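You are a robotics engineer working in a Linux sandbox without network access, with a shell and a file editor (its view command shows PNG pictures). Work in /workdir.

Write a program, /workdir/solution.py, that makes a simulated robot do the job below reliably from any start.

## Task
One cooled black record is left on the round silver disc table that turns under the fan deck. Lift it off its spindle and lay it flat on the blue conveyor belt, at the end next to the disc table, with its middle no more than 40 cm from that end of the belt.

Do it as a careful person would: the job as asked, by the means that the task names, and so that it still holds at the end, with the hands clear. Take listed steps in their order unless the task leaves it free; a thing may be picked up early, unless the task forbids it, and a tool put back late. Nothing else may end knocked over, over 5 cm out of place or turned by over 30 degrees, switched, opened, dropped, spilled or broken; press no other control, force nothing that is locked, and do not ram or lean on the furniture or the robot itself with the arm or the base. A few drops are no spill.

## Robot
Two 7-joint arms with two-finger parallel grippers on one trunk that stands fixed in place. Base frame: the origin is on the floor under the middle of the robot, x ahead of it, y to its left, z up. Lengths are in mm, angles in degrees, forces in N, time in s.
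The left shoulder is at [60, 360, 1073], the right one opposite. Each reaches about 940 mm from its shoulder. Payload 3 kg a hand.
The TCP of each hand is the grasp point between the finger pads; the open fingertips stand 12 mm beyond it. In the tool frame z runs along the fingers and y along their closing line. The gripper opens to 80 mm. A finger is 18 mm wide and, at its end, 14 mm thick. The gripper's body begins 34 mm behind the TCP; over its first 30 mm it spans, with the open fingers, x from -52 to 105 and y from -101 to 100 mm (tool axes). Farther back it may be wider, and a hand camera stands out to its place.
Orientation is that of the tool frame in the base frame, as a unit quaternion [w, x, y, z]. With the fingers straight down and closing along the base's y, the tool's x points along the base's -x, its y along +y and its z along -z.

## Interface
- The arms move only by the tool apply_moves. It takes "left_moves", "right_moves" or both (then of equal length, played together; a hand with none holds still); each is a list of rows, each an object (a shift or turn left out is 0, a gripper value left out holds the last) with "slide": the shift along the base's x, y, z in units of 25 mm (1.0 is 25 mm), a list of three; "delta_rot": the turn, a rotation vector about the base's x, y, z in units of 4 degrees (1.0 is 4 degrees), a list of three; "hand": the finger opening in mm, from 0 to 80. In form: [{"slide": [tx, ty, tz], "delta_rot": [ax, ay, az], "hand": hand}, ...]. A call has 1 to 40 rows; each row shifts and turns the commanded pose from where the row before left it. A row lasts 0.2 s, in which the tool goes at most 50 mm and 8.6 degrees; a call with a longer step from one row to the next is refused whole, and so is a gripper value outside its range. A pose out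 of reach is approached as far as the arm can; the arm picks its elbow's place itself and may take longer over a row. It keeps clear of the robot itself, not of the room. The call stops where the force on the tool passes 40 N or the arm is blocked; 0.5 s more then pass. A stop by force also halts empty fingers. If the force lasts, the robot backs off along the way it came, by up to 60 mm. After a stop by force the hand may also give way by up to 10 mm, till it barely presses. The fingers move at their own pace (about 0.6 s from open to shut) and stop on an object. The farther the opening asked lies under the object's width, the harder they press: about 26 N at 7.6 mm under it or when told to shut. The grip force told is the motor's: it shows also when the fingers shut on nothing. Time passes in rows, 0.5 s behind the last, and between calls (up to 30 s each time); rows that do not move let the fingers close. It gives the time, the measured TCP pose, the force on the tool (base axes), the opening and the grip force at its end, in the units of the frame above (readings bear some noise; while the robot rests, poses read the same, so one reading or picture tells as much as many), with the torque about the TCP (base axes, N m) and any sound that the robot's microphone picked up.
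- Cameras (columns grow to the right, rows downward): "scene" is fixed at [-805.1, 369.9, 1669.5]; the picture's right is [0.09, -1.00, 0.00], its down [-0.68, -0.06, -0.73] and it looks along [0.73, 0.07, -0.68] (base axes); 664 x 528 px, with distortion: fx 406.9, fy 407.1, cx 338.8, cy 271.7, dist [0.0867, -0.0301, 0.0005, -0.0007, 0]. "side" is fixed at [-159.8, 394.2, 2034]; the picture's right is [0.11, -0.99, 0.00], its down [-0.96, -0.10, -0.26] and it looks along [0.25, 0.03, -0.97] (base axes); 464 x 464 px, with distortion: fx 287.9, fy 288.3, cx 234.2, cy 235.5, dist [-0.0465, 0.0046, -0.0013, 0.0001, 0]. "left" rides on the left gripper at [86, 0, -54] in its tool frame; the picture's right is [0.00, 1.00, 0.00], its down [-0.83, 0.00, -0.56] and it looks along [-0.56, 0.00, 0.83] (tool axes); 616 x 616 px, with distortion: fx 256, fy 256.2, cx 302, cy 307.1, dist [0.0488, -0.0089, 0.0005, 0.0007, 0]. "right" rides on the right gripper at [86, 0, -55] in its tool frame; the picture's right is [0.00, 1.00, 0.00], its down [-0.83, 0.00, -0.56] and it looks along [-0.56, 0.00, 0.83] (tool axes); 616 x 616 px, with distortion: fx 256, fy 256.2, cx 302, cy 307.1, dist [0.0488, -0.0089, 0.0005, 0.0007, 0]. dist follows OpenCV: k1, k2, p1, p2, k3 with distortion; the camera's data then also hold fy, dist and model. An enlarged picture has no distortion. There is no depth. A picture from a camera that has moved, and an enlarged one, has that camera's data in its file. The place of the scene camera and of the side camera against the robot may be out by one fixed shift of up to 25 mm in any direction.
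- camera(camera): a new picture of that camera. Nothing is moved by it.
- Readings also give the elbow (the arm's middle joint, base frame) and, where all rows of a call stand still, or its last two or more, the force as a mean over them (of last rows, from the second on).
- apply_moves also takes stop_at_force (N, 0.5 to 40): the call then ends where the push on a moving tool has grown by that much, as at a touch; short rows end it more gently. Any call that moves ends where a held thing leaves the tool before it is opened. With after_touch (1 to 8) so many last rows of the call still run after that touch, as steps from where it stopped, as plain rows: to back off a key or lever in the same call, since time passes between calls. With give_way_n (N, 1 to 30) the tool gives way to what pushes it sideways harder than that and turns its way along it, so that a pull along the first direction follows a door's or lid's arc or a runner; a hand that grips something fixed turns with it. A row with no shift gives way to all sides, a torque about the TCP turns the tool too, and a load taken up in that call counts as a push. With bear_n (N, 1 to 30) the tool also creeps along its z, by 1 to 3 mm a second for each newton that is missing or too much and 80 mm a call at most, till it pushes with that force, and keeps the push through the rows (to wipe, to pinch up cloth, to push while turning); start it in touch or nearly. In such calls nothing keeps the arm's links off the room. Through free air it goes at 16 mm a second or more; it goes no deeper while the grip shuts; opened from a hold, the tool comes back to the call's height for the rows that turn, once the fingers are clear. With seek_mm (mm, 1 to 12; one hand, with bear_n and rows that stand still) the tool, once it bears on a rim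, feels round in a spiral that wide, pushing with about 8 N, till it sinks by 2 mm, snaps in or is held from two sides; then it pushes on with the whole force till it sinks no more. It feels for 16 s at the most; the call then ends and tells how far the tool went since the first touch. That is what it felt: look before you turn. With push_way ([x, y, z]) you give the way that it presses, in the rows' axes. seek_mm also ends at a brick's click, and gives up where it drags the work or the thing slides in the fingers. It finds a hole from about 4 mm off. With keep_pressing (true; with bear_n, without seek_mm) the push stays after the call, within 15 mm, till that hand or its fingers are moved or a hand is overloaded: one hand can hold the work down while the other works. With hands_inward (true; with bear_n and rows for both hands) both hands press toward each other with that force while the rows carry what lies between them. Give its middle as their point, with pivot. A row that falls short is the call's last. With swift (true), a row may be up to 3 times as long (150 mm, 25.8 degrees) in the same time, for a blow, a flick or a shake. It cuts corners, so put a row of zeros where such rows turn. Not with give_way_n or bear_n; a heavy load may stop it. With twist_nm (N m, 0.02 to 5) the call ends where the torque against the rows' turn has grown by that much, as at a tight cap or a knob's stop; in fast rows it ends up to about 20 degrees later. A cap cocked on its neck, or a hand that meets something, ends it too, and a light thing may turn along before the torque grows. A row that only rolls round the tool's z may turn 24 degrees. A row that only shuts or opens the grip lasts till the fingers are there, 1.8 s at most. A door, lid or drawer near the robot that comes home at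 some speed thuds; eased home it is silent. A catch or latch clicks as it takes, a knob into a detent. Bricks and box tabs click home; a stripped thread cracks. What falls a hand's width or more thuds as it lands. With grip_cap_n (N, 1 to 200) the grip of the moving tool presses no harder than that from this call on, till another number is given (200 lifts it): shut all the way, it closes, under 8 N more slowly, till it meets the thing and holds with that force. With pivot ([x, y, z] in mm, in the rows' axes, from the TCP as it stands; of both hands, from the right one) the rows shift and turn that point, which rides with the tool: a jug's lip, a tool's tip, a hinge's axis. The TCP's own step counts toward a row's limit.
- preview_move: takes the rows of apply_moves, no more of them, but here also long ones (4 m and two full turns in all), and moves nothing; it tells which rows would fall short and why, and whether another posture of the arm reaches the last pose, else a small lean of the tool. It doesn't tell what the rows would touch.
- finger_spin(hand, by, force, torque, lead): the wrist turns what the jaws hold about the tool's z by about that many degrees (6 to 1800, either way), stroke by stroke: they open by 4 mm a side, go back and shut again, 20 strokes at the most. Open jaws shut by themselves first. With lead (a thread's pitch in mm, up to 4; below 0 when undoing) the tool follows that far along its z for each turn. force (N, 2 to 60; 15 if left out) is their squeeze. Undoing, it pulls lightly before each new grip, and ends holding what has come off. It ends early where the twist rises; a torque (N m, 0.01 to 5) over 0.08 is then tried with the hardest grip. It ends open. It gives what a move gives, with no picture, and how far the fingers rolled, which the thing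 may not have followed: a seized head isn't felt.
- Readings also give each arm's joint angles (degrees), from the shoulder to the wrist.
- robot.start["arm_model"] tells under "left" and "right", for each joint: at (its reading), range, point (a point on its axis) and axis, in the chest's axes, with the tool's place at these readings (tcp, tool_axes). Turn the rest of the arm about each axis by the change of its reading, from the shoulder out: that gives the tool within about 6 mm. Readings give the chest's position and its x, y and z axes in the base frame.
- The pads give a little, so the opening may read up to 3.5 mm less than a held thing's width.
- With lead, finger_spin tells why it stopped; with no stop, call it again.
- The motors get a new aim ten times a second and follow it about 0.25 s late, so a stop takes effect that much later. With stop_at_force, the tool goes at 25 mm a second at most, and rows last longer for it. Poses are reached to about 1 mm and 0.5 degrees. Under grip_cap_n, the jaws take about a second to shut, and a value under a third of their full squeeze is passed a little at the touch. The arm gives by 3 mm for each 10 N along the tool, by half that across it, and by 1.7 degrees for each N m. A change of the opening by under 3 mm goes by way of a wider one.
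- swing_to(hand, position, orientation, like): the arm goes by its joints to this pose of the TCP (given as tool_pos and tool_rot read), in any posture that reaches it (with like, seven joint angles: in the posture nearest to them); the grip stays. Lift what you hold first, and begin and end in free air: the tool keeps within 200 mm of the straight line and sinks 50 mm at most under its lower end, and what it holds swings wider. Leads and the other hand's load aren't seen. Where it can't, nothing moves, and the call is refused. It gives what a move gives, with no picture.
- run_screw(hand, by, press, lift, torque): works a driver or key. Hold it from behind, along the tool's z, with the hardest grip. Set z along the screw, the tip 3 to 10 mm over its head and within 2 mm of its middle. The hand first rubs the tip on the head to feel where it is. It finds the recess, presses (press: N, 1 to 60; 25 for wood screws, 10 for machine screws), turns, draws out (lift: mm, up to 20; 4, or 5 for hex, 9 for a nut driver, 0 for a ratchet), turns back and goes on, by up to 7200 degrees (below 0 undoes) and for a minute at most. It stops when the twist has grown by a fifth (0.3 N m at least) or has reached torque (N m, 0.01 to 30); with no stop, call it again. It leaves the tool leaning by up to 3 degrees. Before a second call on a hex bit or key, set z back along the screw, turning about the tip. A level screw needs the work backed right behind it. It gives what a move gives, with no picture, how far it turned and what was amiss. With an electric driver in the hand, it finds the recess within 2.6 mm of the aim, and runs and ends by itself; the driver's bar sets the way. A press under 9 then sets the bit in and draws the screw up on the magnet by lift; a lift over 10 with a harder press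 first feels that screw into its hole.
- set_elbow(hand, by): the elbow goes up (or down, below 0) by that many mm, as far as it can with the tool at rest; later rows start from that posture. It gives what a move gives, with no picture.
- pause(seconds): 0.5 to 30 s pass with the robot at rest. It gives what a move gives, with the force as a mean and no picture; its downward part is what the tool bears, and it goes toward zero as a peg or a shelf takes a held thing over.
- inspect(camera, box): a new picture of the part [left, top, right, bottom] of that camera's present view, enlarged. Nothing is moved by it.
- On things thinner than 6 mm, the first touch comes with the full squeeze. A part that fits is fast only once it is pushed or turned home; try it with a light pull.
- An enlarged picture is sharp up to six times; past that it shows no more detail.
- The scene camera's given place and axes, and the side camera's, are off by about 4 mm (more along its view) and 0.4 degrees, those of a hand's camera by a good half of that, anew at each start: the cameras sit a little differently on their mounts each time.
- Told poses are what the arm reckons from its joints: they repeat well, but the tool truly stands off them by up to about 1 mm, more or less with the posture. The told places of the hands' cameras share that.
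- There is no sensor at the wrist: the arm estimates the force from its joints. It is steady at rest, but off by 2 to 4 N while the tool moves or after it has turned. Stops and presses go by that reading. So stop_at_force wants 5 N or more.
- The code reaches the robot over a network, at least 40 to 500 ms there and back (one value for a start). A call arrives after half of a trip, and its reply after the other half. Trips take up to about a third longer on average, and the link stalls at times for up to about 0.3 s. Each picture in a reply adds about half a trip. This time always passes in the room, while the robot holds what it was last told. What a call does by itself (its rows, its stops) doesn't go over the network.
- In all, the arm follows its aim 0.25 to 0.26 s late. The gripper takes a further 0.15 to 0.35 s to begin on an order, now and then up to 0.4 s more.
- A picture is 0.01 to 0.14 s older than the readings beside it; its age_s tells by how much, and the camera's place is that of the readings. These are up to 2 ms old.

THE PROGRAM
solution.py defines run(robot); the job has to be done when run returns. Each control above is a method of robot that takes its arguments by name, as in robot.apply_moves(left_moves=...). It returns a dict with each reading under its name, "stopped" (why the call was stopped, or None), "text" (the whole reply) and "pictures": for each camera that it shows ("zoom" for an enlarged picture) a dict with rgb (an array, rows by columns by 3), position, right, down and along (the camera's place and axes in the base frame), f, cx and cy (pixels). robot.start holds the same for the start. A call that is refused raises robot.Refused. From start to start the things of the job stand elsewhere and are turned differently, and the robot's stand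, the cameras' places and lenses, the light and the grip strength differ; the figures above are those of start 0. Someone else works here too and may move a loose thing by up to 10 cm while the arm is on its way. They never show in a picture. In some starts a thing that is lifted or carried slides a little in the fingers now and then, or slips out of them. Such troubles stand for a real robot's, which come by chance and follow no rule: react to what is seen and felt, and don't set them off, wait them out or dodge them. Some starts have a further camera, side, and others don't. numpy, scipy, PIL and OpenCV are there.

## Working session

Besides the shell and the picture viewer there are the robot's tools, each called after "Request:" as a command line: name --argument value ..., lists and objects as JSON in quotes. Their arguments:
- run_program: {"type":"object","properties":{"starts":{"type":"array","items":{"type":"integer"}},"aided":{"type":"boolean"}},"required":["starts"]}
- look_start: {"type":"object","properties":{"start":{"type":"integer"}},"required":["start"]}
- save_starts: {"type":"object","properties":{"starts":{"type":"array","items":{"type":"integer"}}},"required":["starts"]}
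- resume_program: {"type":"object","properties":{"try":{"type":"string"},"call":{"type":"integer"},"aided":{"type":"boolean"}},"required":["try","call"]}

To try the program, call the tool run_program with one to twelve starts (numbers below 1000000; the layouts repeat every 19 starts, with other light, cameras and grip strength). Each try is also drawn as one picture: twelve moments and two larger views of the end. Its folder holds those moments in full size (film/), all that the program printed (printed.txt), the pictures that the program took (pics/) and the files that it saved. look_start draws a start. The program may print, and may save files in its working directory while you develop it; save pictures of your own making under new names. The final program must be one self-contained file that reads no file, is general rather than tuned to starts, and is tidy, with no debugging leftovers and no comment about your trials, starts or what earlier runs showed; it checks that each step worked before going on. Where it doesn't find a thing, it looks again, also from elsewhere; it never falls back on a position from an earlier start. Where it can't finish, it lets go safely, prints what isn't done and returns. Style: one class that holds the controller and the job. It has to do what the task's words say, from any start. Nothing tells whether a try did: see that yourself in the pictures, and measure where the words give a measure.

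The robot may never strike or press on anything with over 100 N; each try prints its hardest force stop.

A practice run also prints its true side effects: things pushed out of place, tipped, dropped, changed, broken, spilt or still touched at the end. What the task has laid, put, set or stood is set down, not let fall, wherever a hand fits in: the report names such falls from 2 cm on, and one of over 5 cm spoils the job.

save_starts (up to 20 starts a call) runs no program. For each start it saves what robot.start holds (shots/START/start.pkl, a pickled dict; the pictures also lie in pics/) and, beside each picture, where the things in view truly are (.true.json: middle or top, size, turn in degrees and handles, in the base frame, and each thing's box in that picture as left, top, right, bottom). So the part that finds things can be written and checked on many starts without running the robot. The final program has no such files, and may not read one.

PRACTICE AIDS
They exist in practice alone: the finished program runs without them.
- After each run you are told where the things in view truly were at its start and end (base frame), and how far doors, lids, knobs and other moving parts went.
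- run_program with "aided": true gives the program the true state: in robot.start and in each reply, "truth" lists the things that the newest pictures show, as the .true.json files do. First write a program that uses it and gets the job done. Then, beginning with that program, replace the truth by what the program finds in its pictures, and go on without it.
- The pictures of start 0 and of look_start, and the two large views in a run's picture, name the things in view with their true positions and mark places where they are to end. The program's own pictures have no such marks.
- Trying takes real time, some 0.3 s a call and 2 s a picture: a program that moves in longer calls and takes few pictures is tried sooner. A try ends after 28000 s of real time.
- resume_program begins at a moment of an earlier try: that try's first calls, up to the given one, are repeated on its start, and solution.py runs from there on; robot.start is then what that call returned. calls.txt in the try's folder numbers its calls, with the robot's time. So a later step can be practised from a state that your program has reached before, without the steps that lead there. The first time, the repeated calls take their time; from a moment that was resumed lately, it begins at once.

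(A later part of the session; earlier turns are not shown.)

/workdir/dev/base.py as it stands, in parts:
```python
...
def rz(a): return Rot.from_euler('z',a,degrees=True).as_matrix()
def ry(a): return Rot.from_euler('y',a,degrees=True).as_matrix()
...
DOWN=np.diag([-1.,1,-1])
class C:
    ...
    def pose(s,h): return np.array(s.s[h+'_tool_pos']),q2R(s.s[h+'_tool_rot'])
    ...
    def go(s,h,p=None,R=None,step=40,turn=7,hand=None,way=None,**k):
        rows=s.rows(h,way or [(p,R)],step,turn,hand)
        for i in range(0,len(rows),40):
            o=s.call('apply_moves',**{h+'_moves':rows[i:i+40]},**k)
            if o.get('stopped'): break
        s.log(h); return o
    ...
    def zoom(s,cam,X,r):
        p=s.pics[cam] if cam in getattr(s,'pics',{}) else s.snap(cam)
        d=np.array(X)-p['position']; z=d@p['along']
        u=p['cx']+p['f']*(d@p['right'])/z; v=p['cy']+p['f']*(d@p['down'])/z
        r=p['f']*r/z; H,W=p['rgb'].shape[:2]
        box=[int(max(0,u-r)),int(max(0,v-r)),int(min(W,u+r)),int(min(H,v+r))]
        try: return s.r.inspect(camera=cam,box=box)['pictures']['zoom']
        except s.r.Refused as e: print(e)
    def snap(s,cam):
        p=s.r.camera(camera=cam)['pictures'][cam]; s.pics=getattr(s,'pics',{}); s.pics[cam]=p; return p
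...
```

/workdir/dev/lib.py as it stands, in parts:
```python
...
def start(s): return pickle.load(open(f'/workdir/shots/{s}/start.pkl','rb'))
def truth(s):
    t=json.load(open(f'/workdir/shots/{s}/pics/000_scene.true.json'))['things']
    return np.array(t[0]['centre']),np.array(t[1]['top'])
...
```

```bash
cd /workdir; ls; ls dev runs shots; cat dev/lib.py; cat solution.py; cat dev/mm.py
```

```text
dev
m.png
m_left0.png
m_left12.png
m_right0.png
m_right12.png
m_scene0.png
m_scene12.png
m_scene18.png
m_scene6.png
m_side0.png
m_side12.png
pics
runs
shots
solution.py
start0
dev:
base.py
coll.py
lib.py
m.png
mm.py
t1.py
t2.py
t3.py
t4.py
t5.py
t6.py

runs:
002_start1
002_start3
003_start3
004_start3
005_start3
006_start3
007_start5
008_start5
009_start5
010_start0
010_start1
010_start10
010_start11
010_start12
010_start13
010_start2
010_start4
010_start6
010_start7
010_start8
010_start9
011_start0
011_start7
011_start8
011_start9
012_start0
012_start10
012_start12
012_start13
012_start14
012_start15
012_start16
012_start17
012_start18
012_start7
012_start8
012_start9
013_start101
013_start102
013_start103
013_start104
013_start105
013_start106
013_start107
013_start108
013_start109
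013_start110
013_start111
013_start112

shots:
0
1
10
11
12
13
14
15
16
17
18
2
3
4
5
6
7
8
9
import numpy as np, json, pickle, cv2, glob
from PIL import Image, ImageDraw
from scipy.spatial.transform import Rotation as Rot
def load(png):
    p=json.load(open(png[:-4]+'.json'))
    for k in ('position','right','down','along'): p[k]=np.array(p[k],float)
    p['rgb']=np.array(Image.open(png).convert('RGB')); return p
def start(s): return pickle.load(open(f'/workdir/shots/{s}/start.pkl','rb'))
def truth(s):
    t=json.load(open(f'/workdir/shots/{s}/pics/000_scene.true.json'))['things']
    return np.array(t[0]['centre']),np.array(t[1]['top'])
def proj(p,X):
    X=np.asarray(X,float); d=X-p['position']; z=d@p['along']
    x=d@p['right']/z; y=d@p['down']/z
    if p.get('dist') is not None:
        k1,k2,p1,p2,k3=p['dist']; r=x*x+y*y; g=1+k1*r+k2*r*r+k3*r**3
        bad=(r>3.2)
        x,y=x*g+2*p1*x*y+p2*(r+2*x*x),y*g+p1*(r+2*y*y)+2*p2*x*y
        x=np.where(bad,-99,x)
    x=np.where(z<=1,-99,x)
    return np.stack([p['cx']+p['f']*x,p['cy']+p.get('fy',p['f'])*y],-1)
def ray(p,uv):
    uv=np.asarray(uv,float).reshape(-1,1,2)
    K=np.array([[p['f'],0,p['cx']],[0,p.get('fy',p['f']),p['cy']],[0,0,1]])
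    n=cv2.undistortPoints(uv,K,np.array(p.get('dist',np.zeros(5)),float)).reshape(-1,2)
    d=n[:,:1]*p['right']+n[:,1:]*p['down']+p['along']
    return d/np.linalg.norm(d,axis=1,keepdims=True)
def onz(p,uv,z):
    d=ray(p,uv); return p['position']+d*((z-p['position'][2])/d[:,2:])
def tri(*obs):
    A=np.zeros((3,3));b=np.zeros(3)
    for p,uv in obs:
        d=ray(p,uv)[0]; M=np.eye(3)-np.outer(d,d); A+=M;b+=M@p['position']
    X=np.linalg.solve(A,b)
    return X.round(1),[np.round(np.linalg.norm(proj(p,X)-uv),1) for p,uv in obs]
def topview(p,z,x0,x1,y0,y1,res=2,grid=100):
    # up = +x, left = +y
    xs=np.arange(x1,x0,-res); ys=np.arange(y1,y0,-res)
    X,Y=np.meshgrid(xs,ys,indexing='ij')
    uv=proj(p,np.stack([X,Y,np.full_like(X,z,dtype=float)],-1)).astype(np.float32)
    im=cv2.remap(p['rgb'],uv[...,0],uv[...,1],cv2.INTER_CUBIC)
    if grid:
        for x in range(int(np.ceil(x0/grid))*grid,int(x1),grid):
            r=min(im.shape[0]-1,int((x1-x)/res)); im[r,::3]=(255,0,0); cv2.putText(im,str(x),(0,r-2),0,.4,(255,255,0))
        for y in range(int(np.ceil(y0/grid))*grid,int(y1),grid):
            c=min(im.shape[1]-1,int((y1-y)/res)); im[::3,c]=(255,0,0); cv2.putText(im,str(y),(c+2,10),0,.4,(255,255,0))
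    return im
def montage(ims,cols,out,scale=1):
    ims=[np.array(Image.open(i).convert('RGB')) if isinstance(i,str) else i for i in ims]
    if scale!=1: ims=[cv2.resize(i,None,fx=scale,fy=scale,interpolation=cv2.INTER_AREA if scale<1 else cv2.INTER_CUBIC) for i in ims]
    h=max(i.shape[0] for i in ims);w=max(i.shape[1] for i in ims)
    M=np.zeros((h*((len(ims)+cols-1)//cols),w*cols,3),np.uint8)
    for k,i in enumerate(ims):
        if i.ndim==2: i=np.dstack([i]*3)
        M[h*(k//cols):h*(k//cols)+i.shape[0],w*(k%cols):w*(k%cols)+i.shape[1]]=i
    Image.fromarray(M).save(out)
class Arm:
    def __init__(s,m,chest=(0,0,1073)):
        s.at=np.array(m['at']);s.rng=np.array(m['range']);s.pt=np.array(m['point'])+chest;s.ax=np.array(m['axis']);s.ax/=np.linalg.norm(s.ax,axis=1,keepdims=True)
        s.tcp=np.array(m['tcp'])+chest;s.R=np.array(m['tool_axes']).T
    def fk(s,q):
        R=np.eye(3);t=np.zeros(3);P=[];A=[]
        Rs=Rot.from_rotvec(s.ax*np.radians(q-s.at)[:,None]).as_matrix()
        for i in range(7):
            P.append(R@s.pt[i]+t);A.append(R@s.ax[i])
            t=t+R@(s.pt[i]-Rs[i]@s.pt[i]);R=R@Rs[i]
        return R@s.tcp+t,R@s.R,np.array(P),np.array(A)
    def ik(s,p,R,q0,it=100,margin=3):
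        q=np.array(q0,float)
        for _ in range(it):
            x,Rx,P,A=s.fk(q)
            e=np.r_[p-x,200*Rot.from_matrix(R@Rx.T).as_rotvec()]
            if np.linalg.norm(e)<.3: return q
            J=np.vstack([np.cross(A,x-P).T,200*A.T])
            dq=np.degrees(J.T@np.linalg.solve(J@J.T+100*np.eye(6),e))
            dq*=min(1,15/np.abs(dq).max())
            q=np.clip(q+dq,s.rng[:,0]+margin,s.rng[:,1]-margin)
        return None
import numpy as np
from scipy.spatial.transform import Rotation as Rot
def q2R(q): return Rot.from_quat([q[1],q[2],q[3],q[0]]).as_matrix()
def R2q(R):
    q=Rot.from_matrix(R).as_quat(); return [float(q[3]),float(q[0]),float(q[1]),float(q[2])]
def rz(a): return Rot.from_euler('z',a,degrees=True).as_matrix()
def ry(a): return Rot.from_euler('y',a,degrees=True).as_matrix()
def rx(a): return Rot.from_euler('x',a,degrees=True).as_matrix()
DOWN=np.diag([-1.,1,-1])
class C:
    def __init__(s,robot):
        s.r=robot; s.s=dict(robot.start)
        t=robot.start.get('truth')
        if t:
            s.rec=np.array(t[0]['centre']); s.belt=np.array(t[1]['top'])
    def call(s,name,**k):
        o=getattr(s.r,name)(**k); s.s.update(o)
        if o.get('stopped'): print('STOPPED',name,o['stopped'])
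        return o
    def pose(s,h): return np.array(s.s[h+'_tool_pos']),q2R(s.s[h+'_tool_rot'])
    def rows(s,h,way,step=40,turn=7,hand=None):
        p,R=s.pose(h); rows=[]
        for p1,R1 in way:
            p1=p if p1 is None else np.array(p1,float); R1=R if R1 is None else R1
            rv=Rot.from_matrix(R1@R.T).as_rotvec(degrees=True)
            n=max(1,int(np.ceil(max(np.linalg.norm(p1-p)/step,np.linalg.norm(rv)/turn))))
            r=dict(slide=((p1-p)/n/25).tolist(),delta_rot=(rv/n/4).tolist())
            if hand is not None: r['hand']=hand
            rows+=[r]*n; p,R=p1,R1
        return rows
    def go(s,h,p=None,R=None,step=40,turn=7,hand=None,way=None,**k):
        rows=s.rows(h,way or [(p,R)],step,turn,hand)
        for i in range(0,len(rows),40):
            o=s.call('apply_moves',**{h+'_moves':rows[i:i+40]},**k)
            if o.get('stopped'): break
        s.log(h); return o
    def log(s,h):
        d=s.s; print(f"t={d['time']} {h} p={d[h+'_tool_pos']} z={q2R(d[h+'_tool_rot'])[:,2].round(2)} q={d[h+'_joint angles']} F={d[h+'_wrist_force']} M={d[h+'_moment']} w={d[h+'_gripper_width']} g={d[h+'_grip_force']}")
    def zoom(s,cam,X,r):
        p=s.pics[cam] if cam in getattr(s,'pics',{}) else s.snap(cam)
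        d=np.array(X)-p['position']; z=d@p['along']
        u=p['cx']+p['f']*(d@p['right'])/z; v=p['cy']+p['f']*(d@p['down'])/z
        r=p['f']*r/z; H,W=p['rgb'].shape[:2]
        box=[int(max(0,u-r)),int(max(0,v-r)),int(min(W,u+r)),int(min(H,v+r))]
        try: return s.r.inspect(camera=cam,box=box)['pictures']['zoom']
        except s.r.Refused as e: print(e)
    def snap(s,cam):
        p=s.r.camera(camera=cam)['pictures'][cam]; s.pics=getattr(s,'pics',{}); s.pics[cam]=p; return p
def level(yaw,pitch=0): return rz(yaw+90)@rx(pitch)@rx(-90)@DOWN
def dirv(a): return np.array([np.cos(np.radians(a)),np.sin(np.radians(a)),0])
UP=np.array([0,0,1.])
def run(robot):
    c=C(robot); r=c.rec
    out=[]
    c.log=lambda h: 0
    def tr(n):
        t=c.s['truth'][0]; p,R=c.pose('left'); out.append(f"{n}{c.s['time']}:{((np.array(t['centre'])-p)@R).round().astype(int).tolist()}t{t['tilt']}w{c.s['left_gripper_width']}".replace(' ',''))
    def carry(way,**k):
        rows=c.rows('left',way,**k)
        for i in range(0,len(rows),25):
            o=c.call('apply_moves',left_moves=rows[i:i+25]); tr('')
            if o['stopped']: return False
        return True
    u,v=dirv(45),dirv(135); corner=c.belt-244*u-360*v
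    p,R=c.pose('right')
    c.go('right',way=[([p[0],p[1],1150],None),([r[0]+20,r[1]+20,1150],ry(34)@DOWN)])
    p,R=c.pose('left')
    xs=max(r[0],400)
    c.go('left',way=[([p[0],p[1],900],None),([xs,r[1]+450,850],level(-90))])
    c.go('left',[xs,r[1]+350,660],hand=30)
    a=101; e=dirv(a)
    c.go('left',r+e*200,level(a-180)); tr('pre')
    c.go('left',r+e*142+2*UP,level(a-180),step=10,stop_at_force=8)
    c.go('left',hand=0); tr('shut')
    c.go('left',r+e*142+[0,0,25],step=4); tr('lift')
    yaw=30; lat=380
    tgt=corner+lat*v-18*u
    way=[(r+[-10,300+146,25],level(-90)),([xs,r[1]+410+146,660],level(-90)),([xs,r[1]+410+146,860],None)]
    p=np.array(way[-1][0]); sh=np.array([60,360,0])
    w0=p-210*dirv(-90)-sh; w1=tgt-210*dirv(yaw)-sh
    a0,a1=[np.degrees(np.arctan2(w[1],w[0])) for w in (w0,w1)]; r0,r1=[np.hypot(w[0],w[1]) for w in (w0,w1)]
    for t in np.linspace(0,1,5)[1:]:
        y=-90+(yaw+90)*t
        way.append((sh+dirv(a0+(a1-a0)*t)*(r0+(r1-r0)*t)+210*dirv(y)+860*UP,level(y)))
    way.append((tgt+40*UP,None))
    carry(way,step=25,turn=4)
    print(c.s['left_grip_force'],' '.join(out))
import sys
from lib import *
d=sorted(glob.glob('../runs/*'+sys.argv[1]+'*'))[-1]
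fs=[f for f in sorted(glob.glob(d+'/pics/*.png')) if '/000_' not in f]
if len(sys.argv)>2: fs=eval('fs['+sys.argv[2]+']')
print([f.split('/')[-1] for f in fs])
montage(fs,int(sys.argv[3]) if len(sys.argv)>3 else 3,'m.png',float(sys.argv[4]) if len(sys.argv)>4 else 1)
```

View /workdir/start0/pics/000_scene.png

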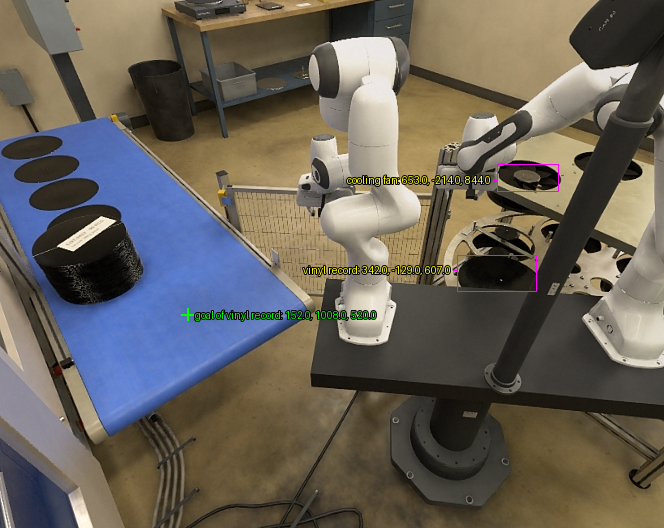

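```bash
cd /workdir/dev; for r in 004_start3 005_start3 006_start3 008_start5; do echo $r; ls ../runs/$r/pics | grep png | tr '\n' ' '; echo; done; python3 mm.py 004_start3 0:6 3 0.8; python3 -c "
from lib import *
for s in range(19):
    r,b=truth(s); print(s,r,b,b-r, list(start(s)['pictures']))
"
```

```text
004_start3
000_left.png 000_right.png 000_scene.png 000_side.png 005_right.png 007_right.png 010_right.png 015_left.png 017_left.png 020_left.png 022_left.png 
005_start3
000_left.png 000_right.png 000_scene.png 000_side.png 002_right.png 006_left.png 008_left.png 009_zoom.png 010_right.png 011_zoom.png 013_left.png 014_zoom.png 015_right.png 017_zoom.png 018_scene.png 019_zoom.png 
006_start3
000_left.png 000_right.png 000_scene.png 000_side.png 022_left.png 026_left.png 030_left.png 031_zoom.png 032_right.png 035_right.png 
008_start5
000_left.png 000_right.png 000_scene.png 000_side.png 024_left.png 028_left.png 033_left.png 036_left.png 038_left.png 
['005_right.png', '007_right.png', '010_right.png', '015_left.png', '017_left.png', '020_left.png']
0 [ 342. -129.  607.] [ 152. 1008.  520.] [-190. 1137.  -87.] ['scene', 'right', 'left', 'side']
1 [ 519. -165.  607.] [329. 972. 520.] [-190. 1137.  -87.] ['scene', 'right', 'left', 'side']
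2 [ 378. -165.  607.] [187. 972. 520.] [-191. 1137.  -87.] ['scene', 'right', 'left', 'side']
3 [ 519. -165.  607.] [329. 972. 520.] [-190. 1137.  -87.] ['scene', 'right', 'left', 'side']
4 [ 378. -235.  607.] [187. 902. 520.] [-191. 1137.  -87.] ['scene', 'right', 'left', 'side']
5 [ 307. -236.  607.] [117. 902. 520.] [-190. 1138.  -87.] ['scene', 'right', 'left', 'side']
6 [ 378. -236.  607.] [188. 902. 520.] [-190. 1138.  -87.] ['scene', 'right', 'left', 'side']
7 [ 307. -236.  607.] [117. 902. 520.] [-190. 1138.  -87.] ['scene', 'right', 'left', 'side']
8 [ 378. -235.  607.] [187. 902. 520.] [-191. 1137.  -87.] ['scene', 'right', 'left', 'side']
9 [ 307. -236.  607.] [117. 902. 520.] [-190. 1138.  -87.] ['scene', 'right', 'left', 'side']
10 [ 307. -236.  607.] [117. 902. 520.] [-190. 1138.  -87.] ['scene', 'right', 'left', 'side']
11 [ 307. -236.  607.] [117. 902. 520.] [-190. 1138.  -87.] ['scene', 'right', 'left', 'side']
12 [ 378. -235.  607.] [187. 902. 520.] [-191. 1137.  -87.] ['scene', 'right', 'left', 'side']
13 [ 519. -165.  607.] [329. 972. 520.] [-190. 1137.  -87.] ['scene', 'right', 'left', 'side']
14 [ 307. -165.  607.] [117. 972. 520.] [-190. 1137.  -87.] ['scene', 'right', 'left', 'side']
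15 [ 378. -235.  607.] [187. 902. 520.] [-191. 1137.  -87.] ['scene', 'right', 'left', 'side']
16 [ 519. -165.  607.] [329. 972. 520.] [-190. 1137.  -87.] ['scene', 'right', 'left', 'side']
17 [ 378. -235.  607.] [187. 902. 520.] [-191. 1137.  -87.] ['scene', 'right', 'left', 'side']
18 [ 378. -165.  607.] [188. 972. 520.] [-190. 1137.  -87.] ['scene', 'right', 'left', 'side']
```

View /workdir/dev/m.png

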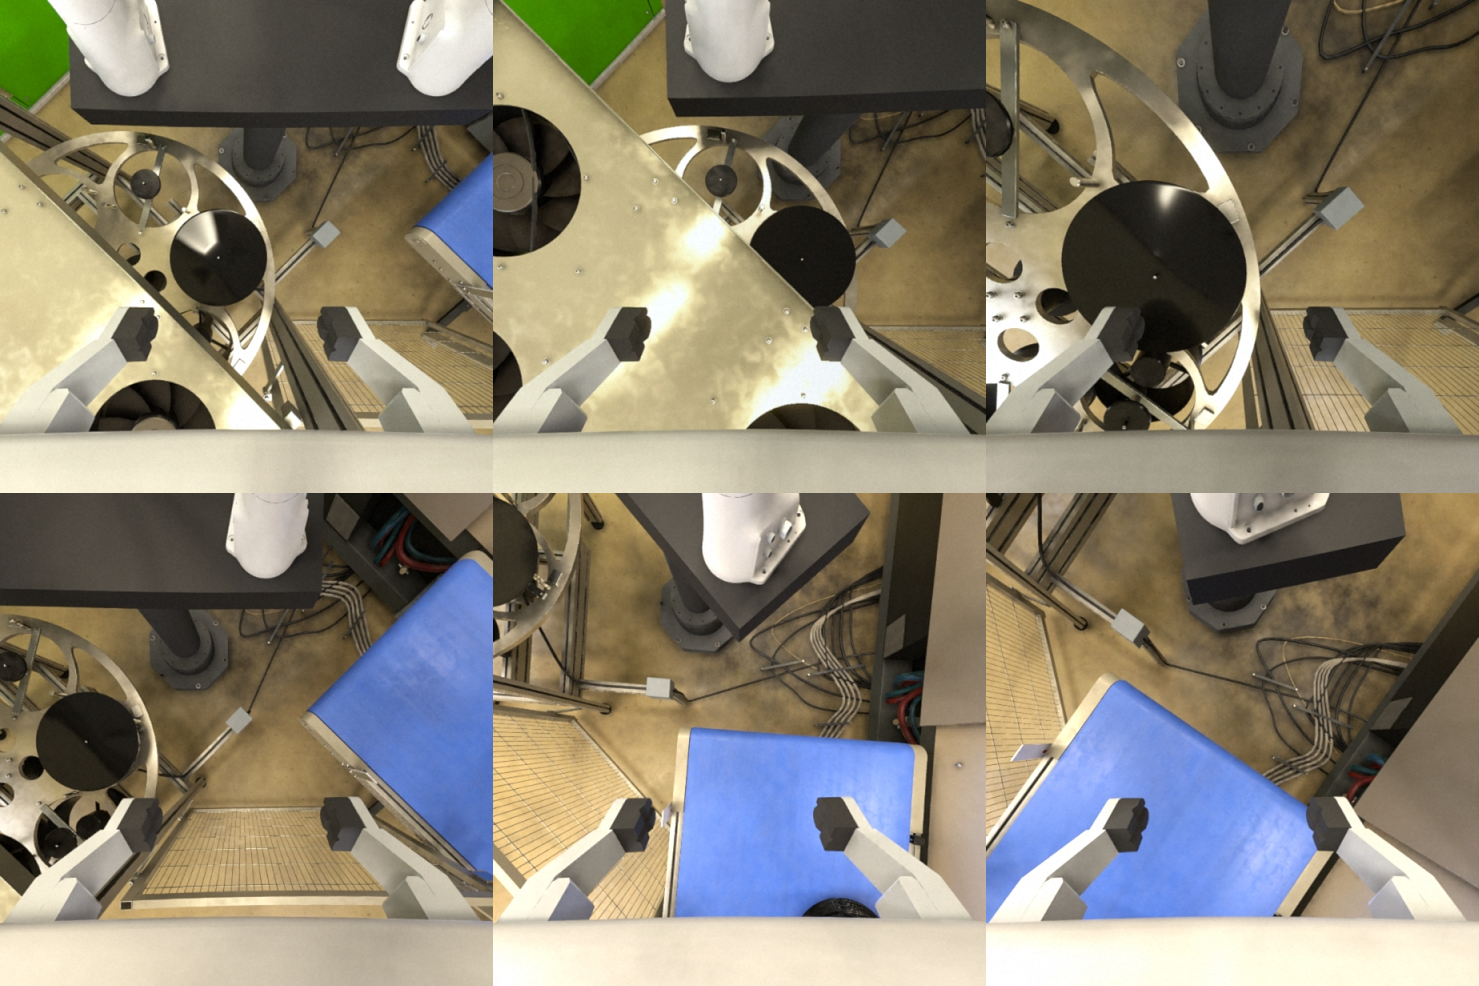

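```bash
cd /workdir; cat dev/base.py > solution.py; cat >> solution.py <<'EOF'
def dirv(a): return np.array([np.cos(np.radians(a)),np.sin(np.radians(a)),0])
UP=np.array([0,0,1.])
def run(robot):
    c=C(robot); r=c.rec
    u,v=dirv(45),dirv(135); corner=c.belt-244*u-360*v
    def cam(h,P,R):
        c.go(h,np.array(P)-R@[86,0,-55],R); return c.snap(h)
    for h in ('right','left'):
        p,R=c.pose(h); c.go(h,[p[0],p[1],1150])
    D=ry(34)@DOWN
    cam('right',[400,-40,1250],D)
    cam('right',[r[0]-20,r[1]+50,1250],D); z=c.zoom('right',r,185)
    print({k:(np.shape(x) if k=='rgb' else x) for k,x in z.items()})
    cam('left',[400,450,1250],D)
    cam('left',[400,450,1250],rz(60)@ry(15)@DOWN)
    P=corner+60*u+360*v; 
    cam('left',[P[0],P[1],1100],rz(45)@D)
    o=robot.preview_move(left_moves=[dict(slide=[0,0,-4])]); print({k:x for k,x in o.items() if k!='truth'})
    o=robot.preview_move(left_moves=[dict(slide=[0,40,-4])]); print({k:x for k,x in o.items() if k!='truth'})
EOF
```

```text
(no output)
```

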